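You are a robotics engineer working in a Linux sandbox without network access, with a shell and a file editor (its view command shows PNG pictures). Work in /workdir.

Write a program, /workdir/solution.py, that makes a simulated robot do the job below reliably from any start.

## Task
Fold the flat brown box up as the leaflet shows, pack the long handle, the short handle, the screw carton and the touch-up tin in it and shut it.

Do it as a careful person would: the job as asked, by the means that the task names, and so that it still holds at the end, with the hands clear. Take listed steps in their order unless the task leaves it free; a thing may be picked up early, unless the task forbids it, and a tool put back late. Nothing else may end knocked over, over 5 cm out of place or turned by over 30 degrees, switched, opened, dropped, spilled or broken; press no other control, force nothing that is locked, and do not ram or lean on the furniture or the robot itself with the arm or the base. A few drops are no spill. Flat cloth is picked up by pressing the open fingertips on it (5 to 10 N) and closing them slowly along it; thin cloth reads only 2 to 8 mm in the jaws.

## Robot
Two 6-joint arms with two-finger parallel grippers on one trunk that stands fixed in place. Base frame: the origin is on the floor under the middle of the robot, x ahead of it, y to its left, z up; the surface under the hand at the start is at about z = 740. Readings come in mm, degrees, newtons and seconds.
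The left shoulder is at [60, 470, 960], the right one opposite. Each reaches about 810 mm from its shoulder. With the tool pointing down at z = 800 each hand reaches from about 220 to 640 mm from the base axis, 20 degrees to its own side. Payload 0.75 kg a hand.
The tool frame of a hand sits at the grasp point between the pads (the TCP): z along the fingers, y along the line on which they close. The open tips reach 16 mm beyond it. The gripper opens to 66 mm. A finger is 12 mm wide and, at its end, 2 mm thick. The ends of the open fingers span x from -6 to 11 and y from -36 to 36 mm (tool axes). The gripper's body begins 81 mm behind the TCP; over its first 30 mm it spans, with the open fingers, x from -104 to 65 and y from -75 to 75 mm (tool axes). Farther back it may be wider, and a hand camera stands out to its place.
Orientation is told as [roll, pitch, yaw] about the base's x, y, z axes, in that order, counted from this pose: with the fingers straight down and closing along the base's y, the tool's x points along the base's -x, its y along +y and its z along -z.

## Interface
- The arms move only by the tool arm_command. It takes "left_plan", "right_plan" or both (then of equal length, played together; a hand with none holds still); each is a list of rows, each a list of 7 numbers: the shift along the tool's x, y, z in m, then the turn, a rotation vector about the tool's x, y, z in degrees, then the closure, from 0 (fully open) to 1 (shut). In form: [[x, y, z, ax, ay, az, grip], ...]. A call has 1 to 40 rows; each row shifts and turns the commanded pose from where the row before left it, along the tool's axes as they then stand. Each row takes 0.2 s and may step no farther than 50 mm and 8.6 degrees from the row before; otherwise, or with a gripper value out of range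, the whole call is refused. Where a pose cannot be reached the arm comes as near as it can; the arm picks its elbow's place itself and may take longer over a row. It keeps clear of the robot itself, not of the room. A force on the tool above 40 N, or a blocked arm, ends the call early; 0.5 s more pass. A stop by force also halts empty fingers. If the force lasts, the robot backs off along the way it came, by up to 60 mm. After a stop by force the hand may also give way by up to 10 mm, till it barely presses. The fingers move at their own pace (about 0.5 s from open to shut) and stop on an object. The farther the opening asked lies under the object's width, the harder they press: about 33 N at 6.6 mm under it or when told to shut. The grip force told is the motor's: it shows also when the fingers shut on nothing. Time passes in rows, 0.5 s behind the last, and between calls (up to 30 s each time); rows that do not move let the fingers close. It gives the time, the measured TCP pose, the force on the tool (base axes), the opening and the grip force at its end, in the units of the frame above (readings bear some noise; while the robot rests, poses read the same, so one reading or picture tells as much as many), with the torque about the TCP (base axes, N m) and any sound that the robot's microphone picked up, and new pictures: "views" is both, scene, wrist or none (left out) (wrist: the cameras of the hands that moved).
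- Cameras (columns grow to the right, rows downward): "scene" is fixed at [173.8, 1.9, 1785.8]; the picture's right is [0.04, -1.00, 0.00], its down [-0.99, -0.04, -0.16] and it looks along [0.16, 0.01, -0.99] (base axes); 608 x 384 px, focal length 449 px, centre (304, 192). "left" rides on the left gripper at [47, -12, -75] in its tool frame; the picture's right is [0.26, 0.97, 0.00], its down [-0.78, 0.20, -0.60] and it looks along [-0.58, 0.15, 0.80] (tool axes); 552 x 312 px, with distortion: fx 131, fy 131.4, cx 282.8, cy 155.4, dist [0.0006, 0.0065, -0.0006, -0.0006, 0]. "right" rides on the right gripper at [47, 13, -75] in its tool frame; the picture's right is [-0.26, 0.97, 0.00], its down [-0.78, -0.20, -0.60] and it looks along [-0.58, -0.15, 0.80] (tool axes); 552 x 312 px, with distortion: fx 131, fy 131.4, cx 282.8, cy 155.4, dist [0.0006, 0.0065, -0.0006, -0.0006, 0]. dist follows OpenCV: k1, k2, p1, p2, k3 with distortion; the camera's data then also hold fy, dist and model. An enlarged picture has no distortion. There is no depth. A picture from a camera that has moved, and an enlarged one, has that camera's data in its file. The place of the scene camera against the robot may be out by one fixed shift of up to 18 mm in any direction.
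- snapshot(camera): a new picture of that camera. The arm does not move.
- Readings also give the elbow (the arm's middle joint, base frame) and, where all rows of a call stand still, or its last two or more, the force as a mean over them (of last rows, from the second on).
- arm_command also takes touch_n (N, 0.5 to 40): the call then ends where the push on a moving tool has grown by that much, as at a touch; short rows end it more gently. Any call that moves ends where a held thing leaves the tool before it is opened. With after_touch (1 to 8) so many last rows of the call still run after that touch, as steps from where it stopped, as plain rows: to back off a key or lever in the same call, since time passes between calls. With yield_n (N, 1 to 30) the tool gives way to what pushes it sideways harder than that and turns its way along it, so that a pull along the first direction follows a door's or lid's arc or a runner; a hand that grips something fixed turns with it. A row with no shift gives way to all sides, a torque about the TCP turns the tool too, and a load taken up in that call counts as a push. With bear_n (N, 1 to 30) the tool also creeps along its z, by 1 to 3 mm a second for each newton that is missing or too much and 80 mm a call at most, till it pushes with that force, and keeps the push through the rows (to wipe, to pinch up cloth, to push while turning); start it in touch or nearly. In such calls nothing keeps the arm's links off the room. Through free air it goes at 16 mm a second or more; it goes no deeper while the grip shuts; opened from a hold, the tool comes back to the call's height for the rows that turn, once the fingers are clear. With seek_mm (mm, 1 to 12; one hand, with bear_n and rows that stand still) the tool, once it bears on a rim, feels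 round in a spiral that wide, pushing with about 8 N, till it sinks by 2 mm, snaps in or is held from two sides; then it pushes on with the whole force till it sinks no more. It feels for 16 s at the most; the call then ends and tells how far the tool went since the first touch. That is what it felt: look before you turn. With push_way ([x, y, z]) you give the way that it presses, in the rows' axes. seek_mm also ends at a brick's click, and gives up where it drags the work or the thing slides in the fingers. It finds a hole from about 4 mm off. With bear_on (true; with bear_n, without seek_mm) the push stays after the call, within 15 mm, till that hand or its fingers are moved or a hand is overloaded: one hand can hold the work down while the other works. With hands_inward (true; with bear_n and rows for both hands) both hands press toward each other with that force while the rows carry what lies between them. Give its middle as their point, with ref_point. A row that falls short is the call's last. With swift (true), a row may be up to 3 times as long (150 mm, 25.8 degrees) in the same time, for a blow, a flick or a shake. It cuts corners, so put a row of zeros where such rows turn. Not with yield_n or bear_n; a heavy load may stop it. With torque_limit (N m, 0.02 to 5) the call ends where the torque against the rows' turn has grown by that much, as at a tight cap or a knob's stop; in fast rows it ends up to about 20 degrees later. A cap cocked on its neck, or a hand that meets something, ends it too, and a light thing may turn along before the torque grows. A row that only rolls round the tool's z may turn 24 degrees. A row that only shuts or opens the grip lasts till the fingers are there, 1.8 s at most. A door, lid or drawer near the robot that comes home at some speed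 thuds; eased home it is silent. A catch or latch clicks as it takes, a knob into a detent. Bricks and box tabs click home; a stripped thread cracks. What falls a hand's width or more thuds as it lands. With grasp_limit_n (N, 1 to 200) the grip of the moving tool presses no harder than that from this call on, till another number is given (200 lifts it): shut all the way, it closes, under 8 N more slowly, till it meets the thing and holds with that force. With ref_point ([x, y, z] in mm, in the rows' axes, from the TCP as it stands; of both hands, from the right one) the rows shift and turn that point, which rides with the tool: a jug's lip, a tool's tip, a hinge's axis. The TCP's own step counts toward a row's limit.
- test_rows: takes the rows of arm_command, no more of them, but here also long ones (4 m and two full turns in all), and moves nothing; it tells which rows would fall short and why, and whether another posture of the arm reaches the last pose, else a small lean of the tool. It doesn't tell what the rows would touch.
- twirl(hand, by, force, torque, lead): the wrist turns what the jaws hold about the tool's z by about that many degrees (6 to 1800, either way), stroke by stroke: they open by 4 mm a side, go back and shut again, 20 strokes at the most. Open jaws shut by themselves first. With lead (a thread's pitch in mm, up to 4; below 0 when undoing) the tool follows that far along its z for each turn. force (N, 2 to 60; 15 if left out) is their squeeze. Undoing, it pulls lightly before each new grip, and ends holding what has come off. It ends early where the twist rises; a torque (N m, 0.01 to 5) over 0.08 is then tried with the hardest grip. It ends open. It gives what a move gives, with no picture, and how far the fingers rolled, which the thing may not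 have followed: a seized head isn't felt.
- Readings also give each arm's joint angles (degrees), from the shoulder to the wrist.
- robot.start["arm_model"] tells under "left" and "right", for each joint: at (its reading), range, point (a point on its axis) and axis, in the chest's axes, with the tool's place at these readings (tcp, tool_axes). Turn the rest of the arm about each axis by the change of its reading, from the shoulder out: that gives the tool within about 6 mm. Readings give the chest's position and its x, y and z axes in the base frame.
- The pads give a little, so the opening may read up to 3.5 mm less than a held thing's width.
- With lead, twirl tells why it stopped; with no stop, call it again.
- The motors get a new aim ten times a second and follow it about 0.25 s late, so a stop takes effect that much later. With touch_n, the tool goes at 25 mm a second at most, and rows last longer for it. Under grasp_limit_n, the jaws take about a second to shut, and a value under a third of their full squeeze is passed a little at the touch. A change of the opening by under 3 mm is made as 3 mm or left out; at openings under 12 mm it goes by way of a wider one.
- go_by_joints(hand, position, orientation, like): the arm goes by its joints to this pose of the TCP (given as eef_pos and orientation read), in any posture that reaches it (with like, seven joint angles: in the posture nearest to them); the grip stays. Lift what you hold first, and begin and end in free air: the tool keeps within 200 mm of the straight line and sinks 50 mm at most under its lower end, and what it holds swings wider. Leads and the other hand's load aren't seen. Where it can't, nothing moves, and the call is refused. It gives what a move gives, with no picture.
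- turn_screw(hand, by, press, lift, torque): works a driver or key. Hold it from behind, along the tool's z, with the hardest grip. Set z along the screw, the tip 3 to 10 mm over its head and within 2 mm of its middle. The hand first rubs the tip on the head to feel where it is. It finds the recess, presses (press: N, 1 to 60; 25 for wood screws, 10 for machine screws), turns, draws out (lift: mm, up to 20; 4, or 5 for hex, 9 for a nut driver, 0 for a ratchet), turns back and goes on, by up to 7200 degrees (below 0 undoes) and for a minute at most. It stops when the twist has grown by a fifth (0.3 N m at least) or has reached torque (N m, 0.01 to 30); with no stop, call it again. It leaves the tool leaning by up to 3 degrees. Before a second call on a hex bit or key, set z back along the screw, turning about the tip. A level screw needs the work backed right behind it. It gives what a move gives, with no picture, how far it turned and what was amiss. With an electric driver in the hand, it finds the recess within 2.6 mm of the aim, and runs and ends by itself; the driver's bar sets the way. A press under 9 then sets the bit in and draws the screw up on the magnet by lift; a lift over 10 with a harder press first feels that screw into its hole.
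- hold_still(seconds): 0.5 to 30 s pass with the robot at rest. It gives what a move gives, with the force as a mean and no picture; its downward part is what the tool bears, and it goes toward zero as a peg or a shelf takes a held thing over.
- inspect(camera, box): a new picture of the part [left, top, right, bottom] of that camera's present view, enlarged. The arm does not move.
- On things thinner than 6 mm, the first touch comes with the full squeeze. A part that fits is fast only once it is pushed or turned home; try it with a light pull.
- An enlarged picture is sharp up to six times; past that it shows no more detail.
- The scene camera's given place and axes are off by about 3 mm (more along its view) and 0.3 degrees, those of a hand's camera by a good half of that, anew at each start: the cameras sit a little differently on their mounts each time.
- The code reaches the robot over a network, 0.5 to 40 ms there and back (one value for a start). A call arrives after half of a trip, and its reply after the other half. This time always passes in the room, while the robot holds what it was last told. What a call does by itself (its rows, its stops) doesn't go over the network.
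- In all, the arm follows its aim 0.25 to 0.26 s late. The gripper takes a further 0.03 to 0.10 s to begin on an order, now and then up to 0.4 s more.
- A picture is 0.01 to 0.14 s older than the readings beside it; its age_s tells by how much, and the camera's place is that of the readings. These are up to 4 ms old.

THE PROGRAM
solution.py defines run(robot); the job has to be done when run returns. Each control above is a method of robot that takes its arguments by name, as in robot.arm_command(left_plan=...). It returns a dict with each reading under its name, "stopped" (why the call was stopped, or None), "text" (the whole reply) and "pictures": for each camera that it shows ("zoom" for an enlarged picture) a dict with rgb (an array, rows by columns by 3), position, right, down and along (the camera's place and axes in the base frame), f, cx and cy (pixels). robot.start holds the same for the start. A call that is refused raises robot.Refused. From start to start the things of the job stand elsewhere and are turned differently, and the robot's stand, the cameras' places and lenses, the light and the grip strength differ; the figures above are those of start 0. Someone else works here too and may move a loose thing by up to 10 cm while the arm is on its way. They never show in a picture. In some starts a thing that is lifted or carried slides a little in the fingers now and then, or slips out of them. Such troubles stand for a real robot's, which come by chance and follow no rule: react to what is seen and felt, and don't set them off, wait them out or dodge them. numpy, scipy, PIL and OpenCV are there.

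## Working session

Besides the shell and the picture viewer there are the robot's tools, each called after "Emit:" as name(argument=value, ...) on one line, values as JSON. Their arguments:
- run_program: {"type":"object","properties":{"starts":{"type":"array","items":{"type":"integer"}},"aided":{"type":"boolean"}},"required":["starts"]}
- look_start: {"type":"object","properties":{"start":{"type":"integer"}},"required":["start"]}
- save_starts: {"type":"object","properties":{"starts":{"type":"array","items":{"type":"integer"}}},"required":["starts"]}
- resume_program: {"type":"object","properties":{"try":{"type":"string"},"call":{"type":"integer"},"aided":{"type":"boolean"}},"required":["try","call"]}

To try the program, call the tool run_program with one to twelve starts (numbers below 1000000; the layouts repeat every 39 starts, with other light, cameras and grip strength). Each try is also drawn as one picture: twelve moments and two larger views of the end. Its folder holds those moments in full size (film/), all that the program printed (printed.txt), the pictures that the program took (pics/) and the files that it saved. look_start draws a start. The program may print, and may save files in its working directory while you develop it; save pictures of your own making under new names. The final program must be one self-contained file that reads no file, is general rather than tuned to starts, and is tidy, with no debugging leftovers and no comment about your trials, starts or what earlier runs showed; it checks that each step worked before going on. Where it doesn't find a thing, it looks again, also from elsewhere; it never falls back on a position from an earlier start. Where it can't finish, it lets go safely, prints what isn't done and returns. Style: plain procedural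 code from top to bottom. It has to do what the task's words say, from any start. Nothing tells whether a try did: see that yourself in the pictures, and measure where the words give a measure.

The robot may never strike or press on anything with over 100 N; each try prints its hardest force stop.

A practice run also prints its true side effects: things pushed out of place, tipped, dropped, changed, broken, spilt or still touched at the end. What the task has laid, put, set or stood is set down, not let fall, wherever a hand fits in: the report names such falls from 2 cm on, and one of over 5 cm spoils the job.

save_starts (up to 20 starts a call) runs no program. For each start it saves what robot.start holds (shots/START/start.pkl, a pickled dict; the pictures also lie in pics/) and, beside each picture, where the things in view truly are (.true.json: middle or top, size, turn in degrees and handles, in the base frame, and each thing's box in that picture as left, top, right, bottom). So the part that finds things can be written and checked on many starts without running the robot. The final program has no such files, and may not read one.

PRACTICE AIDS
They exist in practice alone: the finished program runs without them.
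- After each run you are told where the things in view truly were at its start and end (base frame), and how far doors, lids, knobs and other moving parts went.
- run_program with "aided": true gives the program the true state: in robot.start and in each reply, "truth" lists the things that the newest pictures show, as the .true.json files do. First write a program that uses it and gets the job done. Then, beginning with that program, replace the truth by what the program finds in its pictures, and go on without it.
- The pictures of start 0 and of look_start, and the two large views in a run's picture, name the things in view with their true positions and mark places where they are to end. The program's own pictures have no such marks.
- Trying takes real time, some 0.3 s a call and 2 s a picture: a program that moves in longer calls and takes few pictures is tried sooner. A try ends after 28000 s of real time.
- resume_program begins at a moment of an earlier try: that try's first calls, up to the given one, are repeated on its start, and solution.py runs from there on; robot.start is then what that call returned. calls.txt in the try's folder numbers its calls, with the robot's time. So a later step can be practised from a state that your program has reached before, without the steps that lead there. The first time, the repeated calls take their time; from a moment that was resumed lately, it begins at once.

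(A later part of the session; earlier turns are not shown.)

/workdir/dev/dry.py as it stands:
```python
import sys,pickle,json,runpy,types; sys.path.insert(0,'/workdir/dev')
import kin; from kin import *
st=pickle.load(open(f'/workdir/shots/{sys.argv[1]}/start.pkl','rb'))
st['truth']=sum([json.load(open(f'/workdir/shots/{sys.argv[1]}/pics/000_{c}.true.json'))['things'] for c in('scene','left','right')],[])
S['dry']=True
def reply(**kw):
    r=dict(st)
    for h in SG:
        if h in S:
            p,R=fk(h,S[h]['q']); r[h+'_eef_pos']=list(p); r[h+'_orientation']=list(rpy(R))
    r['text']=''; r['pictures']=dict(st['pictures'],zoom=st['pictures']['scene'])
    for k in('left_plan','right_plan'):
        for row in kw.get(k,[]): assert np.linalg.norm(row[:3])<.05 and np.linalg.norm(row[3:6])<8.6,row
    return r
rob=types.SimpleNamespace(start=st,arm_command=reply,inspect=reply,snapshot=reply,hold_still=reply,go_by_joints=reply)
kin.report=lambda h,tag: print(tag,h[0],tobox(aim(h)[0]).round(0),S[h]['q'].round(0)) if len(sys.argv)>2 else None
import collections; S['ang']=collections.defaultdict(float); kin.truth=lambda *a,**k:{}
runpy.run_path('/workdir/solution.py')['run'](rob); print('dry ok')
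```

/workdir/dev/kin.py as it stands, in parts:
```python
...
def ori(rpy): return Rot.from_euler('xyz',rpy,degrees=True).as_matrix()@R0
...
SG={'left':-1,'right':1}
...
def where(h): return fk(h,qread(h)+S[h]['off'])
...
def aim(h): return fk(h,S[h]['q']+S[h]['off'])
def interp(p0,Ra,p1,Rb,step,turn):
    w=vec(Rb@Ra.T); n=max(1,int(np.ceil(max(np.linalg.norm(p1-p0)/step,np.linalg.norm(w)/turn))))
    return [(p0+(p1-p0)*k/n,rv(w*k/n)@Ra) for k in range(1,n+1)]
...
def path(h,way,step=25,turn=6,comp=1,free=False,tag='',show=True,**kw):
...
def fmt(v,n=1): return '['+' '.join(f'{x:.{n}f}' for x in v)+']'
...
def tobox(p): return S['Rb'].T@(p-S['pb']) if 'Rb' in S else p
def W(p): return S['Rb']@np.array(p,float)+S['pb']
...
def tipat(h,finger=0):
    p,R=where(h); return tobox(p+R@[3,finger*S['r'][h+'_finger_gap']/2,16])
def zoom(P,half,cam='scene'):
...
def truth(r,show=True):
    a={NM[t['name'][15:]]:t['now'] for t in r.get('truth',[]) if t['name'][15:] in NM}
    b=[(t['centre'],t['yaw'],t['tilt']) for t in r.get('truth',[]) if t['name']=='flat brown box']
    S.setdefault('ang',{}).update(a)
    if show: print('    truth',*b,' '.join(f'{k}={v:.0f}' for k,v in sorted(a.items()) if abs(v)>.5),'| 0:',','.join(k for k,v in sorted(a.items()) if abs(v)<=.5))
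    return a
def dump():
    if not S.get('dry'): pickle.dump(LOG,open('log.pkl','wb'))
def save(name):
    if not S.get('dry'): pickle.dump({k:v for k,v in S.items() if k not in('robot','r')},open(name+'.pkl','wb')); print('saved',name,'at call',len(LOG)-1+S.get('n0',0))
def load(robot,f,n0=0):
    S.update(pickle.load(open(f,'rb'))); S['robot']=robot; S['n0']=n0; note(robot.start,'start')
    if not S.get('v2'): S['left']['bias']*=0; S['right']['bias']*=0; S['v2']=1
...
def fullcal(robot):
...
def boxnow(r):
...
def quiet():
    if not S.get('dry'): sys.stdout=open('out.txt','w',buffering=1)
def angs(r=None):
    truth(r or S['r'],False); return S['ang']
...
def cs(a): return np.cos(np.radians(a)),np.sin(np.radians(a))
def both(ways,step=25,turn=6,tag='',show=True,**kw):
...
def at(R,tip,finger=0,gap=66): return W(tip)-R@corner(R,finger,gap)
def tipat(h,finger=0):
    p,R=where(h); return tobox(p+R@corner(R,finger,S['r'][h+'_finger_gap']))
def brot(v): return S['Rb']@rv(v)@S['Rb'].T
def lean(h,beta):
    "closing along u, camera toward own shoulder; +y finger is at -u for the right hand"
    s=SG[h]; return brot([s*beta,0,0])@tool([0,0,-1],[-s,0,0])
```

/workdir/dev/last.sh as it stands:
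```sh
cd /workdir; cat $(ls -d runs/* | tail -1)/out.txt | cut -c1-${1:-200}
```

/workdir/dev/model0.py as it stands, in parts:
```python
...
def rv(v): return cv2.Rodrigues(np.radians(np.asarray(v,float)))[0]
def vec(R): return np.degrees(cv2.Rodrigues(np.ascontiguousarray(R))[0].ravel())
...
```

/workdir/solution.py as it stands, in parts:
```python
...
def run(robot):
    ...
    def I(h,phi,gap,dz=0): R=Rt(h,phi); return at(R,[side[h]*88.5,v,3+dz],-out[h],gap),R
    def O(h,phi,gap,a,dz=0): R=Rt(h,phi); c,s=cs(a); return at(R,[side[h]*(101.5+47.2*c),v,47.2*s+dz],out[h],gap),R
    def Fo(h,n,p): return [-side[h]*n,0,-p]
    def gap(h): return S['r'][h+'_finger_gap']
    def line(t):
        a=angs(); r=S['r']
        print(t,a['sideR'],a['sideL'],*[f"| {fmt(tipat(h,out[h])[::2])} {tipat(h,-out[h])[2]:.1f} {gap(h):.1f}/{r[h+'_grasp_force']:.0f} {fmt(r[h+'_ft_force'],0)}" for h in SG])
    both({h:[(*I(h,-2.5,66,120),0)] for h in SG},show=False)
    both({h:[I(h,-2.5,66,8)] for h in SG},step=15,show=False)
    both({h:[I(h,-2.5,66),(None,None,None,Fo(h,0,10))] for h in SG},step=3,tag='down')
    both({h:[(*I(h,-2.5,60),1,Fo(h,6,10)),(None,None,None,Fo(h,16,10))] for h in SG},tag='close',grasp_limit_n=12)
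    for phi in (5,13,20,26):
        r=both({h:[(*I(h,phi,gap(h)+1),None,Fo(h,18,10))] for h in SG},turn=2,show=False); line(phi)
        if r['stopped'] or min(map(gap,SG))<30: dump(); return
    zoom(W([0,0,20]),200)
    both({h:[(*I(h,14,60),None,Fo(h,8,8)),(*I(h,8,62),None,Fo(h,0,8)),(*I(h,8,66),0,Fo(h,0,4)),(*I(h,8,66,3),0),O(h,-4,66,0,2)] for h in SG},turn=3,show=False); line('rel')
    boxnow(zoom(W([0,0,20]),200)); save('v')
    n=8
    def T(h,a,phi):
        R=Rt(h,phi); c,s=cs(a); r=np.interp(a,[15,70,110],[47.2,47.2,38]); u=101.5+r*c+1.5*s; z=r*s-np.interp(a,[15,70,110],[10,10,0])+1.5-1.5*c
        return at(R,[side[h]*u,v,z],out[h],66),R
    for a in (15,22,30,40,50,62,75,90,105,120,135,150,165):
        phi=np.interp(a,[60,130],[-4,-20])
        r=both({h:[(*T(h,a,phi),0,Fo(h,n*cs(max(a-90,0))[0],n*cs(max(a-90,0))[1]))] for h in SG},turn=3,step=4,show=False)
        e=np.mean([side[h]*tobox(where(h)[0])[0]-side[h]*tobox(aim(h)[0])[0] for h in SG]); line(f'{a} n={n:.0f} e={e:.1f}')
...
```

Emit:
resume_program(try="009_start3", call=23, aided=true)

```text
start 3: the program ran to its end; ended at 78 s after 7 calls; force stops 0; side effects: order box is still touched; picture: runs/027_start3/film.png
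truly, at the start (base frame, mm): flat brown box middle [390.0, 8.0, 741.0], turned -2.0 degrees; long handle middle [390.0, -291.0, 748.0], turned 86.0 degrees; flat brown box inside top [390.0, 10.0, 743.0], turned -2.0 degrees; short handle middle [464.0, -269.0, 748.0], turned -97.0 degrees; screw carton middle [571.0, -197.0, 750.0], turned -23.0 degrees; touch-up tin middle [543.0, -325.0, 751.0], turned 74.0 degrees; flat brown box left side middle [264.0, 12.0, 741.0], turned to 0.0 degrees (shut 90.0, open 0.0); flat brown box left front ear middle [260.0, -105.0, 741.0], turned to -0.0 degrees (shut 90.0, open 0.0); flat brown box left back ear middle [268.0, 127.0, 741.0], turned to 0.0 degrees (shut 90.0, open 0.0); flat brown box front wall middle [386.0, -108.0, 741.0], turned to -0.0 degrees (shut 90.0, open 0.0); flat brown box wall top middle [385.0, -135.0, 741.0], turned to -0.0 degrees (shut 90.0, open 0.0); flat brown box back wall middle [393.0, 124.0, 741.0], turned to -0.0 degrees (shut 90.0, open 0.0); flat brown box inner wall middle [384.0, -162.0, 741.0], turned to 0.0 degrees (shut 90.0, open 0.0); flat brown box right side middle [515.0, 4.0, 741.0], turned to 0.0 degrees (shut 90.0, open 0.0); flat brown box left lid wing middle [281.0, 241.0, 741.0], turned to 0.0 degrees (shut 90.0, open 0.0); flat brown box right front ear middle [511.0, -113.0, 741.0], turned to -0.0 degrees (shut 90.0, open 0.0)
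truly, at the end (base frame, mm): flat brown box middle [394.0, -3.0, 741.0], turned -3.0 degrees; long handle middle [390.0, -291.0, 748.0], turned 86.0 degrees; flat brown box inside top [395.0, -2.0, 743.0], turned -3.0 degrees; short handle middle [464.0, -269.0, 748.0], turned -97.0 degrees; screw carton middle [571.0, -197.0, 750.0], turned -23.0 degrees; touch-up tin middle [543.0, -325.0, 751.0], turned 74.0 degrees; flat brown box left side middle [269.0, 2.0, 745.0], turned to 7.6 degrees (shut 90.0, open 0.0); flat brown box right side middle [520.0, -9.0, 745.0], turned to 8.2 degrees (shut 90.0, open 0.0); flat brown box right back ear middle [525.0, 106.0, 745.0], turned to 0.0 degrees (shut 90.0, open 0.0); flat brown box left back ear middle [275.0, 118.0, 745.0], turned to 0.0 degrees (shut 90.0, open 0.0); flat brown box back wall middle [400.0, 112.0, 742.0], turned to 0.0 degrees (shut 90.0, open 0.0); flat brown box left front ear middle [264.0, -115.0, 745.0], turned to 0.0 degrees (shut 90.0, open 0.0); flat brown box right front ear middle [514.0, -127.0, 745.0], turned to -0.0 degrees (shut 90.0, open 0.0); flat brown box front wall middle [389.0, -119.0, 742.0], turned to 0.3 degrees (shut 90.0, open 0.0); flat brown box wall top middle [388.0, -146.0, 742.0], turned to 0.0 degrees (shut 90.0, open 0.0); flat brown box inner wall middle [386.0, -173.0, 742.0], turned to -0.0 degrees (shut 90.0, open 0.0)
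truly, parts that move: flat brown box left side turns from 90 (shut) to 0 (open) degrees: 0 at the start, 0 to 19.4 on the way, 7.6 at the end; flat brown box left front ear turns from 90 (shut) to 0 (open) degrees: -0 at the start, -0 to -0 on the way, 0 at the end; flat brown box left back ear turns from 90 (shut) to 0 (open) degrees: 0 at the start, 0 to 0 on the way, 0 at the end; flat brown box front wall turns from 90 (shut) to 0 (open) degrees: -0 at the start, -0 to 0.3 on the way, 0.3 at the end; flat brown box wall top turns from 90 (shut) to 0 (open) degrees: -0 at the start, -0 to -0 on the way, 0 at the end; flat brown box back wall turns from 90 (shut) to 0 (open) degrees: -0 at the start, -0 to -0 on the way, 0 at the end; flat brown box inner wall turns from 90 (shut) to 0 (open) degrees: 0 at the start, 0 to 0 on the way, -0 at the end; flat brown box right side turns from 90 (shut) to 0 (open) degrees: 0 at the start, 0 to 20.9 on the way, 8.2 at the end
```

```bash
cd /workdir; sh dev/last.sh 220 | tail -n +5
```

```text
5 10.1 9.2 | [150.8 9.8] 4.5 63.2/11 [25 -3 10] | [-147.2 6.6] 1.5 57.5/10 [-26 -9 15]
13 20.9 19.4 | [148.2 18.8] 4.7 62.3/11 [23 1 10] | [-145.1 14.6] 1.5 56.9/11 [-26 -8 14]
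20 8.2 7.6 | [84.6 5.7] 5.0 2.0/0 [1 0 10] | [-74.8 1.8] 1.8 0.0/4 [-6 -7 3]
```

```bash
cd /workdir; python3 - <<'E'
s=open('solution.py').read()
a=s.index("    both({h:[I(h,-2.5,66),(None"); b=s.index("    boxnow(zoom(W([0,0,20]),200)); save")
s=s[:a]+'''    for P in ((8,14),(8,14,20,26,30)):
        both({h:[I(h,-2.5,66),(None,None,None,Fo(h,0,10))] for h in SG},step=3,show=False)
        both({h:[(*I(h,-2.5,60),1,Fo(h,6,10)),(None,None,None,Fo(h,16,10))] for h in SG},show=False,grasp_limit_n=12); line('closed')
        for phi in P:
            r=both({h:[(*I(h,phi,gap(h)+1),None,Fo(h,18,10))] for h in SG},turn=2,show=False); line(phi)
            if r['stopped'] or min(map(gap,SG))<30: dump(); return
        zoom(W([0,0,20]),200)
        both({h:[(*I(h,phi/2,60),None,Fo(h,8,8)),(*I(h,phi/4,62),None,Fo(h,0,8)),(*I(h,phi/4,66),0,Fo(h,0,4)),(*I(h,phi/4,66,3),0),O(h,-2.5,66,0,2)] for h in SG},turn=3,show=False); line('rel')
'''.replace("O(h,-2.5,66,0,2)","I(h,-2.5,66,3)")+s[b:]
s=s.replace("{fmt(r[h+'_ft_force'],0)}\"","{fmt(r[h+'_ft_force'],0)} {r[h+'_torque'][1]}\"")
open('solution.py','w').write(s)
E
python3 dev/dry.py 3 | tail -1
```

```text
dry ok
```

Emit:
resume_program(try="009_start3", call=23, aided=true)

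```text
start 3: the program ran to its end; ended at 85 s after 14 calls; force stops 0; side effects: none; picture: runs/028_start3/film.png
truly, at the start (base frame, mm): flat brown box middle [390.0, 8.0, 741.0], turned -2.0 degrees; long handle middle [390.0, -291.0, 748.0], turned 86.0 degrees; flat brown box inside top [390.0, 10.0, 743.0], turned -2.0 degrees; short handle middle [464.0, -269.0, 748.0], turned -97.0 degrees; screw carton middle [571.0, -197.0, 750.0], turned -23.0 degrees; touch-up tin middle [543.0, -325.0, 751.0], turned 74.0 degrees; flat brown box left side middle [264.0, 12.0, 741.0], turned to 0.0 degrees (shut 90.0, open 0.0); flat brown box left front ear middle [260.0, -105.0, 741.0], turned to -0.0 degrees (shut 90.0, open 0.0); flat brown box left back ear middle [268.0, 127.0, 741.0], turned to 0.0 degrees (shut 90.0, open 0.0); flat brown box front wall middle [386.0, -108.0, 741.0], turned to -0.0 degrees (shut 90.0, open 0.0); flat brown box wall top middle [385.0, -135.0, 741.0], turned to -0.0 degrees (shut 90.0, open 0.0); flat brown box back wall middle [393.0, 124.0, 741.0], turned to -0.0 degrees (shut 90.0, open 0.0); flat brown box inner wall middle [384.0, -162.0, 741.0], turned to 0.0 degrees (shut 90.0, open 0.0); flat brown box right side middle [515.0, 4.0, 741.0], turned to 0.0 degrees (shut 90.0, open 0.0); flat brown box left lid wing middle [281.0, 241.0, 741.0], turned to 0.0 degrees (shut 90.0, open 0.0); flat brown box right front ear middle [511.0, -113.0, 741.0], turned to -0.0 degrees (shut 90.0, open 0.0)
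truly, at the end (base frame, mm): flat brown box middle [389.0, 8.0, 742.0], turned -2.0 degrees; long handle middle [390.0, -291.0, 748.0], turned 86.0 degrees; flat brown box inside top [389.0, 10.0, 743.0], turned -2.0 degrees; short handle middle [464.0, -269.0, 748.0], turned -97.0 degrees; screw carton middle [571.0, -197.0, 750.0], turned -23.0 degrees; touch-up tin middle [543.0, -325.0, 751.0], turned 74.0 degrees; flat brown box left side middle [264.0, 12.0, 747.0], turned to 13.5 degrees (shut 90.0, open 0.0); flat brown box right side middle [514.0, 4.0, 748.0], turned to 15.4 degrees (shut 90.0, open 0.0); flat brown box left back ear middle [268.0, 127.0, 747.0], turned to 0.0 degrees (shut 90.0, open 0.0); flat brown box back wall middle [393.0, 124.0, 742.0], turned to -0.0 degrees (shut 90.0, open 0.0); flat brown box left front ear middle [261.0, -106.0, 747.0], turned to 0.0 degrees (shut 90.0, open 0.0); flat brown box right front ear middle [510.0, -113.0, 748.0], turned to -0.0 degrees (shut 90.0, open 0.0); flat brown box front wall middle [386.0, -108.0, 742.0], turned to 0.0 degrees (shut 90.0, open 0.0); flat brown box right lid wing middle [512.0, 234.0, 742.0], turned to 0.0 degrees (shut 90.0, open 0.0); flat brown box left lid wing middle [281.0, 241.0, 742.0], turned to 0.0 degrees (shut 90.0, open 0.0); flat brown box wall top middle [385.0, -135.0, 742.0], turned to -0.0 degrees (shut 90.0, open 0.0)
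truly, parts that move: flat brown box left side turns from 90 (shut) to 0 (open) degrees: 0 at the start, 0 to 34.9 on the way, 13.5 at the end; flat brown box left front ear turns from 90 (shut) to 0 (open) degrees: -0 at the start, -0 to -0 on the way, 0 at the end; flat brown box left back ear turns from 90 (shut) to 0 (open) degrees: 0 at the start, 0 to 0 on the way, 0 at the end; flat brown box front wall turns from 90 (shut) to 0 (open) degrees: -0 at the start, -0 to -0 on the way, 0 at the end; flat brown box wall top turns from 90 (shut) to 0 (open) degrees: -0 at the start, -0 to -0 on the way, -0 at the end; flat brown box back wall turns from 90 (shut) to 0 (open) degrees: -0 at the start, -0 to -0 on the way, -0 at the end; flat brown box inner wall turns from 90 (shut) to 0 (open) degrees: 0 at the start, 0 to 0 on the way, 0 at the end; flat brown box right side turns from 90 (shut) to 0 (open) degrees: 0 at the start, 0 to 38.2 on the way, 15.4 at the end
```

```bash
cd /workdir; sh dev/last.sh 220
```

```text
closed 0.4 -0.0 | [152.0 2.1] 4.5 63.7/10 [14 5 14] -0.13 | [-148.0 -0.8] 1.6 58.3/12 [-24 -4 11] 0.12
8 14.4 13.0 | [149.9 13.4] 4.5 63.1/10 [26 -4 9] 0.41 | [-146.6 9.7] 1.5 57.8/9 [-26 -6 13] -0.35
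14 22.2 20.6 | [147.8 19.9] 4.8 62.3/10 [22 0 9] 0.37 | [-144.7 15.9] 1.6 57.2/10 [-25 -4 12] -0.27
rel 7.5 6.5 | [154.4 2.2] 4.8 66.0/0 [-12 8 3] -0.16 | [-154.7 3.6] 6.4 66.0/0 [6 10 -6] 0.15
closed 7.8 6.2 | [151.7 1.8] 4.3 62.3/11 [14 5 14] -0.11 | [-147.1 -0.7] 1.7 57.3/13 [-24 -9 12] 0.0
8 21.8 19.7 | [149.9 13.2] 4.7 61.4/11 [23 -0 9] 0.37 | [-145.2 9.8] 1.4 56.6/10 [-25 -7 14] -0.39
14 30.3 27.3 | [147.2 19.6] 4.8 60.2/10 [19 2 8] 0.17 | [-143.6 15.7] 1.6 56.0/10 [-26 -7 14] -0.29
20 38.2 34.9 | [144.5 25.4] 5.2 58.3/10 [22 1 10] 0.02 | [-140.8 21.1] 1.9 55.0/11 [-25 -6 13] -0.13
STOP
STOP
37  l tip[143.3 31.2 24.4] e[0.0 0.0 0.0] F[2 -1 -0] o[-0 -1 -0] g51.9/0 M[-0.0 -0.1 0.0] sideL=13.5 sideR=15.4 box[389 8 742 -2 0] stopped in row 1 (left hand): the arm was blocked (hand on something outside); the comma
37  r tip[-140.5 29.2 20.0] e[0.0 0.0 0.0] F[-0 -1 -0] o[2 -1 -0] g48.3/0 M[-0.1 0.2 0.2]  stopped in row 1 (left hand): the arm was blocked (hand on something outside); the commanded pose is now the measured one
26 15.4 13.5 | [143.3 24.4] 6.3 51.9/0 [2 -1 -0] -0.07 | [-140.5 20.0] 2.8 48.3/0 [-0 -1 -0] 0.2
```

```bash
cd /workdir
python3 - <<'E'
import sys; sys.path.insert(0,'dev')
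from kin import *
for run in('026','027','028'):
  L=pickle.load(open(f'runs/{run}_start3/log.pkl','rb'))
  o=[]
  for t,r,s in L:
    if s and 'left_eef_pos' in r:
        o.append('/'.join(f"{np.linalg.norm(s[h]['cmd'][0]-r[h+'_eef_pos']):.0f},{np.linalg.norm(vec(s[h]['cmd'][1]@ori(r[h+'_orientation']).T)):.0f}" for h in SG))
  print(run,*o)
print(r['text'][:400])
E
```

```text
026 7,1/5,1 10,1/11,1 8,1/3,1 23,2/19,2 47,5/40,4 40,4/43,4 40,4/44,4 40,4/44,4 40,4/44,4 40,4/44,4 28,3/27,3 12,1/27,3 10,1/27,3 10,1/25,3 33,3/32,3
027 7,1/5,1 10,1/11,1 8,1/3,1 23,2/19,2 47,5/41,4 40,4/45,4 40,4/46,4 1,0/7,1
028 7,1/5,1 10,1/10,1 9,1/4,1 23,2/20,2 46,6/41,4 39,5/46,4 40,4/46,4 12,1/26,3 23,2/19,2 47,6/40,4 41,5/45,4 41,5/46,4 42,5/46,4 46,5/52,6
clock: 85.1
left_eef_pos: [501.2, 37.1, 767.1]
left_orientation: [21.7, -24.2, -105.7]
left_ft_force: [1.7, -1.4, -0.1]
left_torque: [-0.02, -0.07, 0.02]
left_finger_gap: 51.9
left_grasp_force: 0.0
left_joint angles: [41.0, 50.5, 0.0, 73.6, 23.8, 27.5, -78.5]
left_elbow: [262.9, 293.2, 1104.9]
right_eef_pos: [275.3, 39.7, 768.6]
right_orientation: [23.9, -25.0, 78.9]
right_ft_force: [-0.4, -1.2, -
```

```bash
cd /workdir; cat > solution.py <<'E'
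import sys; sys.path.insert(0,'/workdir/dev')
from kin import *
def run(robot):
    quiet()
    if S.get('dry'): fullcal(robot)
    else: load(robot,'/workdir/runs/009_start3/cal.pkl',23)
    side={'left':1,'right':-1}; v=30
    out={h:-SG[h]*side[h] for h in SG}
    for h in SG: S[h]['fin']=out[h]
    def Rt(h,phi): return brot([0,-side[h]*phi,0])@lean(h,28)
    def I(h,phi,gap,dz=0): R=Rt(h,phi); return at(R,[side[h]*88.5,v,3+dz],-out[h],gap),R
    def Fo(h,n,p): return [-side[h]*n,0,-p]
    def gap(h): return S['r'][h+'_finger_gap']
    def line(t):
        a=angs(); r=S['r']
        print(t,a['sideR'],a['sideL'],*[f"| {fmt(tipat(h,out[h])[::2])} {tipat(h,-out[h])[2]:.1f} {gap(h):.1f}/{r[h+'_grasp_force']:.0f} {fmt(r[h+'_ft_force'],0)}" for h in SG])
    both({h:[(*I(h,-2.5,66,120),0)] for h in SG},show=False)
    both({h:[I(h,-2.5,66,8)] for h in SG},step=15,show=False)
    for n,P in ((12,(13,)),(8,(20,26,31))):
        both({h:[I(h,-2.5,66),(None,None,None,Fo(h,0,9))] for h in SG},step=3,show=False)
        both({h:[(*I(h,-2.5,60),1,Fo(h,4,9)),(None,None,None,Fo(h,n,9))] for h in SG},show=False,grasp_limit_n=13)
        for phi in P:
            r=both({h:[(*I(h,phi,gap(h)+1),None,Fo(h,n,9))] for h in SG},turn=2,show=False); line(phi)
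            if r['stopped'] or min(map(gap,SG))<30: dump(); return
        both({h:[(*I(h,phi/2,60),None,Fo(h,4,8)),(*I(h,phi/4,62),None,Fo(h,0,8)),(*I(h,phi/4,66),0,Fo(h,0,4)),(*I(h,phi/4,66,3),0),I(h,-2.5,66,3)] for h in SG},turn=3,show=False); line('rel')
    def T(h,a,du=0,dz=0):
        R=Rt(h,0); c,s=cs(a); cc,ss=cs(min(a,113)); k=np.interp(a,[105,125],[0,1])
        p=(1-k)*np.array([101.5+47.2*c+1.5*s+9,47.2*s+1.5-12])+k*np.array([101.5+36*c+1.5*s+3,36*s+1.5-1.5*c])
        return at(R,[side[h]*(p[0]+du),v,p[1]+dz],0,0),R
    both({h:[I(h,0,66,35),(*T(h,21,10,30),1),T(h,21,8)] for h in SG},step=10,show=False)
    boxnow(zoom(W([0,0,20]),200)); save('v')
    n=3
    for a0,a in zip((21,30,40,50,62,75,90,105,120,135,150,165),(30,40,50,62,75,90,105,120,135,150,165,178)):
        r=both({h:[(*T(h,b),1,Fo(h,n*cs(max(b-90,0))[0],n*cs(max(b-90,0))[1])) for b in np.linspace(a0,a,4)] for h in SG},step=4,show=False)
        c,s=cs(max(a-90,0)); e=np.mean([(tobox(where(h)[0])-tobox(aim(h)[0]))@[side[h]*c,0,s] for h in SG]); line(f'{a} n={n:.0f} e={e:.1f}')
        n=np.clip(n+.8*e,0,16)
        if r['stopped']: break
    zoom(W([0,0,20]),200)
    both({h:[(*T(h,b,3,3),) for b in np.arange(165,70,-15)]+[T(h,75,15,60)] for h in SG},step=8)
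    dump()
E
python3 dev/dry.py 3 | tail -1
```

```text
rel 0.0 0.0 | [154.4 3.1] 6.0 66.0/0 [0 0 -0] | [-154.4 3.1] 6.0 66.0/0 [-1 -1 -0]Traceback (most recent call last):
  File "/workdir/dev/dry.py", line 18, in <module>
    runpy.run_path('/workdir/solution.py')['run'](rob); print('dry ok')
    ~~~~~~~~~~~~~~~~~~~~~~~~~~~~~~~~~~~~~~~~~~~~~^^^^^
  File "/workdir/solution.py", line 30, in run
    both({h:[I(h,0,66,35),(*T(h,21,10,30),1),T(h,21,8)] for h in SG},step=10,show=False)
    ~~~~^^^^^^^^^^^^^^^^^^^^^^^^^^^^^^^^^^^^^^^^^^^^^^^^^^^^^^^^^^^^^^^^^^^^^^^^^^^^^^^^
  File "/workdir/dev/kin.py", line 220, in both
    if q is None or ((q-A['off']<LO+1)|(q-A['off']>HI-1)).any(): dump(); raise RuntimeError(f'unreachable {h} {tag} {a} {q}')
                                                                         ^^^^^^^^^^^^^^^^^^^^^^^^^^^^^^^^^^^^^^^^^^^^^^^^^^^^
RuntimeError: unreachable left  [555.6758529   32.85233465 794.29790121] None
```

Emit:
resume_program(try="009_start3", call=23, aided=true)

```text
start 3: the program ran to its end; ended at 73 s after 5 calls; force stops 0; side effects: order box is still touched; picture: runs/029_start3/film.png
truly, at the start (base frame, mm): flat brown box middle [390.0, 8.0, 741.0], turned -2.0 degrees; long handle middle [390.0, -291.0, 748.0], turned 86.0 degrees; flat brown box inside top [390.0, 10.0, 743.0], turned -2.0 degrees; short handle middle [464.0, -269.0, 748.0], turned -97.0 degrees; screw carton middle [571.0, -197.0, 750.0], turned -23.0 degrees; touch-up tin middle [543.0, -325.0, 751.0], turned 74.0 degrees; flat brown box left side middle [264.0, 12.0, 741.0], turned to 0.0 degrees (shut 90.0, open 0.0); flat brown box left front ear middle [260.0, -105.0, 741.0], turned to -0.0 degrees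 (shut 90.0, open 0.0); flat brown box left back ear middle [268.0, 127.0, 741.0], turned to 0.0 degrees (shut 90.0, open 0.0); flat brown box front wall middle [386.0, -108.0, 741.0], turned to -0.0 degrees (shut 90.0, open 0.0); flat brown box wall top middle [385.0, -135.0, 741.0], turned to -0.0 degrees (shut 90.0, open 0.0); flat brown box back wall middle [393.0, 124.0, 741.0], turned to -0.0 degrees (shut 90.0, open 0.0); flat brown box inner wall middle [384.0, -162.0, 741.0], turned to 0.0 degrees (shut 90.0, open 0.0); flat brown box right side middle [515.0, 4.0, 741.0], turned to 0.0 degrees (shut 90.0, open 0.0); flat brown box left lid wing middle [281.0, 241.0, 741.0], turned to 0.0 degrees (shut 90.0, open 0.0); flat brown box right front ear middle [511.0, -113.0, 741.0], turned to -0.0 degrees (shut 90.0, open 0.0)
truly, at the end (base frame, mm): flat brown box middle [393.0, 1.0, 741.0], turned -2.0 degrees; long handle middle [390.0, -291.0, 748.0], turned 86.0 degrees; flat brown box inside top [393.0, 3.0, 743.0], turned -2.0 degrees; short handle middle [464.0, -269.0, 748.0], turned -97.0 degrees; screw carton middle [571.0, -197.0, 750.0], turned -23.0 degrees; touch-up tin middle [543.0, -325.0, 751.0], turned 74.0 degrees; flat brown box left side middle [268.0, 7.0, 742.0], turned to 0.5 degrees (shut 90.0, open 0.0); flat brown box right side middle [519.0, -4.0, 742.0], turned to 0.1 degrees (shut 90.0, open 0.0); flat brown box left back ear middle [273.0, 122.0, 742.0], turned to 0.0 degrees (shut 90.0, open 0.0); flat brown box back wall middle [398.0, 117.0, 741.0], turned to -0.0 degrees (shut 90.0, open 0.0); flat brown box left front ear middle [263.0, -110.0, 742.0], turned to 0.0 degrees (shut 90.0, open 0.0); flat brown box right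 front ear middle [513.0, -121.0, 742.0], turned to 0.1 degrees (shut 90.0, open 0.0); flat brown box front wall middle [388.0, -114.0, 742.0], turned to 0.2 degrees (shut 90.0, open 0.0); flat brown box wall top middle [387.0, -142.0, 742.0], turned to -0.0 degrees (shut 90.0, open 0.0); flat brown box right lid wing middle [519.0, 226.0, 741.0], turned to 0.0 degrees (shut 90.0, open 0.0); flat brown box left lid wing middle [287.0, 236.0, 741.0], turned to 0.0 degrees (shut 90.0, open 0.0)
truly, parts that move: flat brown box left side turns from 90 (shut) to 0 (open) degrees: 0 at the start, 0 to 0.5 on the way, 0.5 at the end; flat brown box left front ear turns from 90 (shut) to 0 (open) degrees: -0 at the start, -0 to -0 on the way, 0 at the end; flat brown box left back ear turns from 90 (shut) to 0 (open) degrees: 0 at the start, 0 to 0 on the way, 0 at the end; flat brown box front wall turns from 90 (shut) to 0 (open) degrees: -0 at the start, -0 to 0.2 on the way, 0.2 at the end; flat brown box wall top turns from 90 (shut) to 0 (open) degrees: -0 at the start, -0 to -0 on the way, -0 at the end; flat brown box back wall turns from 90 (shut) to 0 (open) degrees: -0 at the start, -0 to -0 on the way, -0 at the end; flat brown box inner wall turns from 90 (shut) to 0 (open) degrees: 0 at the start, 0 to 0 on the way, 0 at the end; flat brown box right side turns from 90 (shut) to 0 (open) degrees: 0 at the start, 0 to 0.4 on the way, 0.1 at the end
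```

```bash
cd /workdir; sh dev/last.sh 220
```

```text
13 0.1 0.5 | [107.3 9.2] 5.2 18.8/0 [1 0 5] | [-97.2 6.1] 2.0 18.6/0 [-5 -8 7]
```

```bash
cd /workdir; cat > dev/tl.py <<'E'
import sys,glob; sys.path.insert(0,'/workdir/dev')
from kin import *
d=sorted(glob.glob('/workdir/runs/%s*'%sys.argv[1]))[-1]; L=pickle.load(open(d+'/log.pkl','rb'))
S.update(pickle.load(open(sys.argv[2],'rb')))
for i,(t,r,s) in enumerate(L):
    if s and 'left_eef_pos' in r and int(sys.argv[3])<=i<=int(sys.argv[4]):
        S['r']=r; a=truth(r,False)
        print(i,t,a.get('sideR'),a.get('sideL'),*[f"| {fmt(tipat(h,1))} {fmt(tipat(h,-1))} {r[h+'_finger_gap']}/{r[h+'_grasp_force']:.0f} {fmt(r[h+'_ft_force'],0)}" for h in SG])
E
python3 dev/tl.py 029 runs/009_start3/cal.pkl 2 5; python3 dev/tl.py 028 runs/009_start3/cal.pkl 3 4
```

```text
2  0.0 0.0 | [153.5 28.9 8.2] [87.6 28.7 11.1] 66.0/0 [-4 4 3] | [-155.9 30.5 9.6] [-90.0 30.3 12.6] 66.0/0 [1 2 2]
3  0.0 0.0 | [153.9 28.6 1.5] [88.0 28.4 4.3] 66.0/0 [-1 2 18] | [-156.0 28.9 -0.8] [-90.0 28.9 1.8] 66.0/0 [-1 -4 16]
4  0.4 -0.0 | [152.1 29.2 1.9] [88.3 28.8 4.3] 63.8/11 [26 -6 11] | [-148.1 29.1 -0.8] [-89.6 29.2 1.6] 58.5/12 [-20 -9 15]
5  0.1 0.5 | [107.3 15.9 9.2] [88.9 16.7 5.2] 18.8/0 [1 0 5] | [-97.2 18.8 6.1] [-79.1 17.9 2.0] 18.6/0 [-5 -8 7]
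3  0.0 0.0 | [154.0 27.6 1.4] [88.0 27.6 4.2] 66.0/0 [7 -3 20] | [-155.3 30.8 -0.8] [-89.6 30.4 1.9] 65.8/0 [3 6 15]
4  0.4 -0.0 | [152.0 28.4 2.1] [88.4 28.1 4.5] 63.7/10 [14 5 14] | [-148.0 30.0 -0.8] [-89.8 29.8 1.6] 58.3/12 [-24 -4 11]
```

```bash
cd /workdir; cat > solution.py <<'E'
import sys; sys.path.insert(0,'/workdir/dev')
from kin import *
def run(robot):
    quiet()
    if S.get('dry'): fullcal(robot)
    else: load(robot,'/workdir/runs/009_start3/cal.pkl',23)
    def Rt(h,phi): return brot([0,-side[h]*phi,0])@lean(h,30)
    def I(h,phi,gap,dz=0): R=Rt(h,phi); return at(R,[side[h]*88.5,-SG[h]*72,3+dz],-out[h],gap),R
    def Fo(h,n,p): return [-side[h]*n,0,-p]
    def gap(h): return S['r'][h+'_finger_gap']
    def line(t):
        a=angs(); r=S['r']
        print(t,a['sideR'],a['sideL'],*[f"| {fmt(tipat(h,out[h])[::2])} {tipat(h,-out[h])[2]:.1f} {gap(h):.1f}/{r[h+'_grasp_force']:.0f} {fmt(r[h+'_ft_force'],0)}" for h in SG])
    for s in (-1,1):
        side={h:s for h in SG}; out={h:-SG[h]*side[h] for h in SG}
        both({h:[(*I(h,0,66,70),0)] for h in SG},show=False)
        both({h:[I(h,-2.5,66,8)] for h in SG},step=15,show=False)
        both({h:[I(h,-2.5,66),(None,None,None,Fo(h,0,16))] for h in SG},step=3,show=False); line('down')
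        both({h:[(*I(h,-2.5,60),1,Fo(h,2,16))] for h in SG},show=False,grasp_limit_n=13); line('close')
        for phi in (8,13,19,25,31,37):
            r=both({h:[(*I(h,phi,gap(h)+1),None,Fo(h,2,16))] for h in SG},turn=2,show=False); line(phi)
            if r['stopped'] or min(map(gap,SG))<30: break
        zoom(W([0,0,20]),200)
        both({h:[(*I(h,phi/2,60),None,Fo(h,0,12)),(*I(h,phi/3,66),0,Fo(h,0,4)),(*I(h,phi/3,66,3),0),I(h,0,66,70)] for h in SG},turn=3,step=10,show=False); line('rel')
        boxnow(zoom(W([0,0,20]),200))
    save('v')
    dump()
E
python3 dev/dry.py 3 | tail -1
```

```text
31 0.0 0.0 | [145.5 37.3] 3.3 66.0/0 [0 0 -0] | [145.5 37.3] 3.3 66.0/0 [-1 -1 -0]Traceback (most recent call last):
  File "/workdir/dev/dry.py", line 18, in <module>
    runpy.run_path('/workdir/solution.py')['run'](rob); print('dry ok')
    ~~~~~~~~~~~~~~~~~~~~~~~~~~~~~~~~~~~~~~~~~~~~~^^^^^
  File "/workdir/solution.py", line 21, in run
    r=both({h:[(*I(h,phi,gap(h)+1),None,Fo(h,2,16))] for h in SG},turn=2,show=False); line(phi)
  File "/workdir/dev/kin.py", line 220, in both
    if q is None or ((q-A['off']<LO+1)|(q-A['off']>HI-1)).any(): dump(); raise RuntimeError(f'unreachable {h} {tag} {a} {q}')
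                                                                         ^^^^^^^^^^^^^^^^^^^^^^^^^^^^^^^^^^^^^^^^^^^^^^^^^^^^
RuntimeError: unreachable left  [497.35056673  77.3614741  776.95609848] [ 40.41297446  42.46530867  95.65015879 125.02352014   5.41068976 175.46942854]
```

```bash
cd /workdir; sed -i 's/for phi in (8,13,19,25,31,37):/for phi in (8,13,19,25,31,37)[:4 if s>0 else 6]:/' solution.py; python3 dev/dry.py 3 | tail -1
```

```text
dry ok
```

Emit:
resume_program(try="009_start3", call=23, aided=true)

```text
start 3: the program crashed; ended at 69 s after 3 calls; force stops 0; side effects: order box is still touched; picture: runs/030_start3/film.png
truly, at the start (base frame, mm): flat brown box middle [390.0, 8.0, 741.0], turned -2.0 degrees; long handle middle [390.0, -291.0, 748.0], turned 86.0 degrees; flat brown box inside top [390.0, 10.0, 743.0], turned -2.0 degrees; short handle middle [464.0, -269.0, 748.0], turned -97.0 degrees; screw carton middle [571.0, -197.0, 750.0], turned -23.0 degrees; touch-up tin middle [543.0, -325.0, 751.0], turned 74.0 degrees; flat brown box left side middle [264.0, 12.0, 741.0], turned to 0.0 degrees (shut 90.0, open 0.0); flat brown box left front ear middle [260.0, -105.0, 741.0], turned to -0.0 degrees (shut 90.0, open 0.0); flat brown box left back ear middle [268.0, 127.0, 741.0], turned to 0.0 degrees (shut 90.0, open 0.0); flat brown box front wall middle [386.0, -108.0, 741.0], turned to -0.0 degrees (shut 90.0, open 0.0); flat brown box wall top middle [385.0, -135.0, 741.0], turned to -0.0 degrees (shut 90.0, open 0.0); flat brown box back wall middle [393.0, 124.0, 741.0], turned to -0.0 degrees (shut 90.0, open 0.0); flat brown box inner wall middle [384.0, -162.0, 741.0], turned to 0.0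 degrees (shut 90.0, open 0.0); flat brown box right side middle [515.0, 4.0, 741.0], turned to 0.0 degrees (shut 90.0, open 0.0); flat brown box left lid wing middle [281.0, 241.0, 741.0], turned to 0.0 degrees (shut 90.0, open 0.0); flat brown box right front ear middle [511.0, -113.0, 741.0], turned to -0.0 degrees (shut 90.0, open 0.0)
truly, at the end (base frame, mm): flat brown box middle [390.0, 8.0, 741.0], turned -2.0 degrees; long handle middle [390.0, -291.0, 748.0], turned 86.0 degrees; flat brown box inside top [390.0, 10.0, 743.0], turned -2.0 degrees; short handle middle [464.0, -269.0, 748.0], turned -97.0 degrees; screw carton middle [571.0, -197.0, 750.0], turned -23.0 degrees; touch-up tin middle [543.0, -325.0, 751.0], turned 74.0 degrees; flat brown box left back ear middle [268.0, 127.0, 742.0], turned to 0.0 degrees (shut 90.0, open 0.0); flat brown box left front ear middle [260.0, -106.0, 742.0], turned to 0.0 degrees (shut 90.0, open 0.0); flat brown box left side middle [264.0, 12.0, 742.0], turned to 0.0 degrees (shut 90.0, open 0.0); flat brown box front wall middle [386.0, -108.0, 742.0], turned to 0.0 degrees (shut 90.0, open 0.0); flat brown box back wall middle [393.0, 124.0, 741.0], turned to 0.0 degrees (shut 90.0, open 0.0); flat brown box wall top middle [385.0, -135.0, 742.0], turned to -0.0 degrees (shut 90.0, open 0.0); flat brown box inner wall middle [384.0, -162.0, 742.0], turned to -0.0 degrees (shut 90.0, open 0.0); flat brown box left lid wing middle [281.0, 241.0, 741.0], turned to 0.0 degrees (shut 90.0, open 0.0); flat brown box lid middle [397.0, 234.0, 741.0], turned to 0.0 degrees (shut 90.0, open 0.0); flat brown box right back ear middle [519.0, 119.0, 742.0], turned to 0.0 degrees (shut 90.0, open 0.0)
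truly, parts that move: flat brown box left side turns from 90 (shut) to 0 (open) degrees: 0 at the start, 0 to 0 on the way, 0 at the end; flat brown box left front ear turns from 90 (shut) to 0 (open) degrees: -0 at the start, -0 to -0 on the way, 0 at the end; flat brown box left back ear turns from 90 (shut) to 0 (open) degrees: 0 at the start, 0 to 0 on the way, 0 at the end; flat brown box front wall turns from 90 (shut) to 0 (open) degrees: -0 at the start, -0 to -0 on the way, 0 at the end; flat brown box wall top turns from 90 (shut) to 0 (open) degrees: -0 at the start, -0 to -0 on the way, -0 at the end; flat brown box back wall turns from 90 (shut) to 0 (open) degrees: -0 at the start, -0 to -0 on the way, 0 at the end; flat brown box inner wall turns from 90 (shut) to 0 (open) degrees: 0 at the start, 0 to 0 on the way, -0 at the end; flat brown box right side turns from 90 (shut) to 0 (open) degrees: 0 at the start, 0 to 0 on the way, 0 at the end
Traceback (most recent call last):
  File "solution.py", line 18, in run
    both({h:[I(h,-2.5,66),(None,None,None,Fo(h,0,16))] for h in SG},step=3,show=False); line('down')
                                                                                        ~~~~^^^^^^^^
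  File "solution.py", line 13, in line
    print(t,a['sideR'],a['sideL'],*[f"| {fmt(tipat(h,out[h])[::2])} {tipat(h,-out[h])[2]:.1f} {gap(h):.1f}/{r[h+'_grasp_force']:.0f} {fmt(r[h+'_ft_force'],0)}" for h in SG])
            ~^^^^^^^^^
KeyError: 'sideR'
```

```bash
cd /workdir; sh dev/last.sh 220
```

```text
STOP
STOP
26  l tip[-122.1 73.6 2.9] e[0.0 0.0 0.0] F[-3 9 28] o[2 -2 18] g65.8/0 M[0.2 0.6 -0.2]  box[390 8 741 -2 0] right hand out of reach, approached as far as the arm can: row 6 (row 6: the arm would meet the robot's body; s
26  r tip[-122.5 -73.0 0.3] e[0.0 0.0 0.0] F[2 -2 18] o[-3 9 28] g65.9/0 M[-0.1 0.6 0.2]  right hand out of reach, approached as far as the arm can: row 6 (row 6: the arm would meet the robot's body; short by 4.0 mm and 
```

```bash
cd /workdir; python3 - <<'E'
import json,glob
names=set()
for i in range(39):
    T=sum([json.load(open(f))['things'] for f in glob.glob(f'shots/{i}/pics/*.true.json')],[])
    names|={t['name'] for t in T if 'flat brown box ' not in t['name']}
print(names)
E
cat dev/top.py | head -40
```

```text
{'flat brown box', 'screw carton', 'packed carton', 'leaflet', 'long handle', 'touch-up tin', 'short handle'}
import sys,json; sys.path.insert(0,'dev')
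from kin import *
s=.26
xs=np.arange(860,60,-1/s);ys=np.arange(700,-500,-1/s);Y,X=np.meshgrid(ys,xs);P=np.stack([X,Y,X*0+740],-1).reshape(-1,3)
ims=[]
for i in range(39):
    pic=pickle.load(open(f'shots/{i}/start.pkl','rb'))['pictures']['scene']; R,p=campose(pic)
    q=project(pic,(P-p)@R).reshape(X.shape+(2,)).astype(np.float32)
    im=cv2.remap(cv2.GaussianBlur(pic['rgb'],(0,0),.7),q[...,0],q[...,1],cv2.INTER_LINEAR)
    T={t['name']:t for t in json.load(open(f'shots/{i}/pics/000_scene.true.json'))['things']}
    def px(p): return (int((700-p[1])*s),int((860-p[0])*s))
    b=T['flat brown box']
    for n,(_,_,_,poly) in PANELS.items():
        cv2.polylines(im,[np.array([px(rz(b['yaw'])@[*v,0]+b['centre']) for v in poly])],True,(255,160,0))
    for n in('long handle','short handle','screw carton','touch-up tin'):
        if n in T: cv2.circle(im,px(T[n]['centre']),2,(255,0,255),-1)
    for x in(200,400,600): cv2.line(im,px((x,700)),px((x,-500)),(0,200,0))
    cv2.line(im,px((60,0)),px((860,0)),(0,200,0)); cv2.putText(im,str(i),(2,14),0,.55,(255,255,0),2)
    ims.append(im)
ims+=[ims[0]*0]*3
cv2.imwrite('/tmp/a.png',np.vstack([np.hstack(ims[k*6:k*6+6]) for k in range(7)])[...,::-1])
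```

```bash
cd /workdir; python3 - <<'E'
import json,glob,numpy as np
for i in range(39):
    T={t['name']:t for f in sorted(glob.glob(f'shots/{i}/pics/*.true.json')) for t in json.load(open(f))['things']}
    b=T['flat brown box']; l=T.get('leaflet')
    print(i,b['centre'][:2],b['yaw'],(l['centre'][:2],l['yaw']) if l else None,end=' | ' if i%2==0 else '\n')
print(l)
E
python3 dev/top.py; python3 -c "
import cv2; a=cv2.imread('/tmp/a.png'); print(a.shape); cv2.imwrite('/tmp/a.png',a[:832,:1248])"
```

```text
0 [444.0, 77.0] -7.0 None | 1 [360.0, 67.0] 13.0 None
2 [300.0, 78.0] -3.0 None | 3 [390.0, 8.0] -2.0 None
4 [359.0, 158.0] -4.0 None | 5 [387.0, 150.0] -11.0 None
6 [332.0, 63.0] 15.0 None | 7 [451.0, 159.0] 31.0 None
8 [405.0, 210.0] 26.0 None | 9 [471.0, 275.0] 35.0 None
10 [279.0, 131.0] -20.0 None | 11 [447.0, 151.0] -12.0 None
12 [357.0, 78.0] 32.0 None | 13 [319.0, 203.0] 32.0 None
14 [427.0, 132.0] 13.0 None | 15 [307.0, 169.0] 1.0 None
16 [434.0, 152.0] -10.0 None | 17 [486.0, 228.0] 14.0 None
18 [304.0, 153.0] -11.0 None | 19 [360.0, 66.0] -2.0 None
20 [440.0, 95.0] 10.0 None | 21 [433.0, 96.0] -2.0 None
22 [398.0, 112.0] -11.0 None | 23 [442.0, 151.0] -22.0 None
24 [407.0, 173.0] 22.0 None | 25 [417.0, 227.0] -16.0 None
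26 [256.0, 125.0] -2.0 None | 27 [371.0, 148.0] 7.0 None
28 [407.0, 261.0] 27.0 None | 29 [333.0, 310.0] -17.0 ([669.0, 285.0], -89.0)
30 [293.0, 48.0] 15.0 None | 31 [311.0, 235.0] 0.0 ([661.0, 240.0], -90.0)
32 [392.0, 114.0] 11.0 None | 33 [372.0, 190.0] -1.0 None
34 [430.0, 191.0] 3.0 None | 35 [387.0, 274.0] 16.0 None
36 [401.0, 183.0] 26.0 None | 37 [263.0, 191.0] -2.0 ([630.0, 236.0], -79.0)
38 [378.0, 200.0] 14.0 None | None
(1463, 1872, 3)
```

View /tmp/a.png

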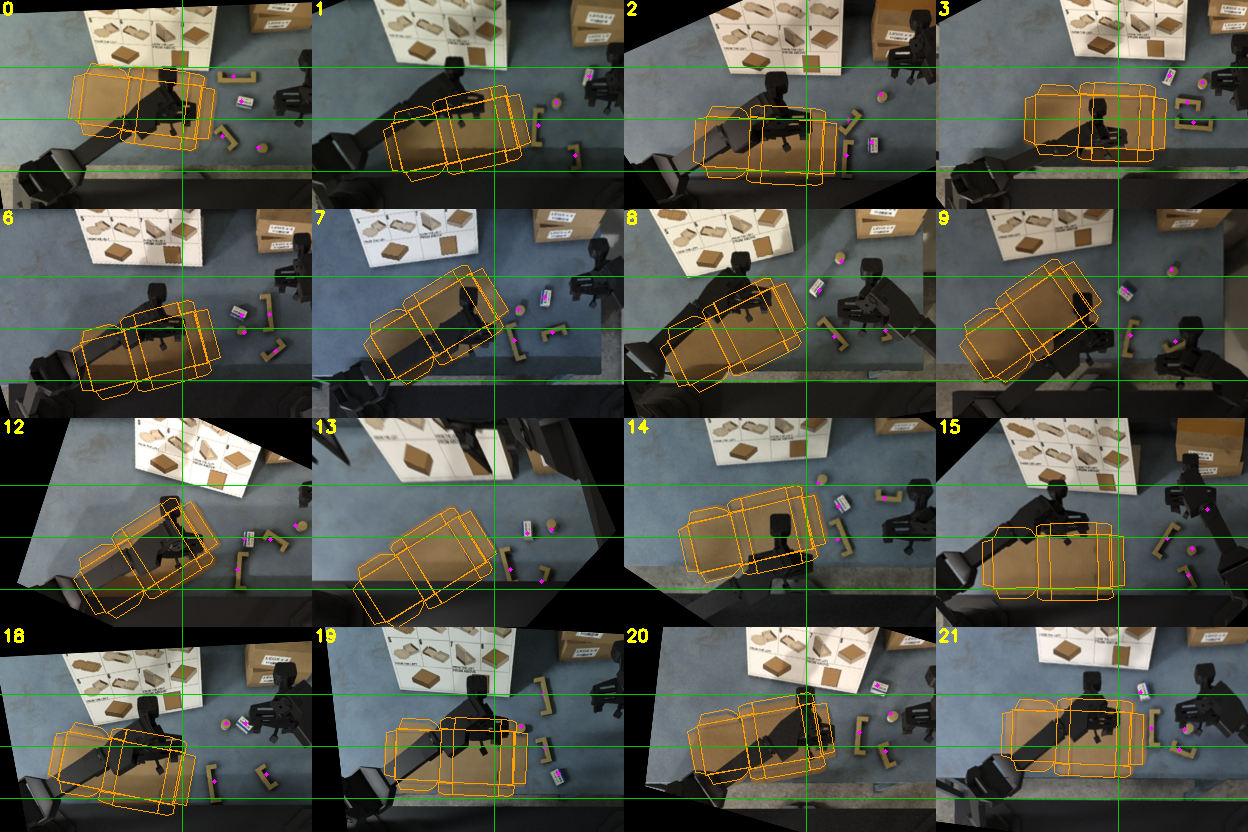

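```bash
cd /workdir; cp solution.py dev/x_doubleV.py; cat > solution.py <<'E'
import sys,re; sys.path.insert(0,'/workdir/dev')
from kin import *
def run(robot):
    quiet()
    load(robot,'/workdir/runs/009_start3/cal.pkl',23)
    S['Rb']=np.eye(3); S['pb']=np.array([0,0,740.])
    h='right'; p0,Ra=S[h]['cmd']; first=1
    for beta,phi,z,g in [(30,-2.5,0,0),(30,-2.5,-12,0),(30,5,0,0),(15,-2.5,0,0),(15,-2.5,-12,0),(0,-2.5,0,0),(0,-2.5,-12,0),(0,0,15,0),(30,0,30,0),(40,-2.5,-12,0)]:
        R=rv([0,phi,0])@lean(h,beta); p=at(R,[290,-70,z],1,66)
        rows=[[*(Ra.T@(p-p0)/1000),*vec(Ra.T@R),g]]+[[*(R.T@[-.004,0,0]),0,0,0,g]]*39
        r=robot.test_rows(right_plan=[[float(x) for x in w] for w in rows]); t=r['text']
        if first: print(t[:500]); first=0
        m=re.search(r'rows? (\d+)',t); print(beta,phi,z,290-4*(int(m.group(1))-2) if m else t[:80])
E
```

```text
(no output)
```

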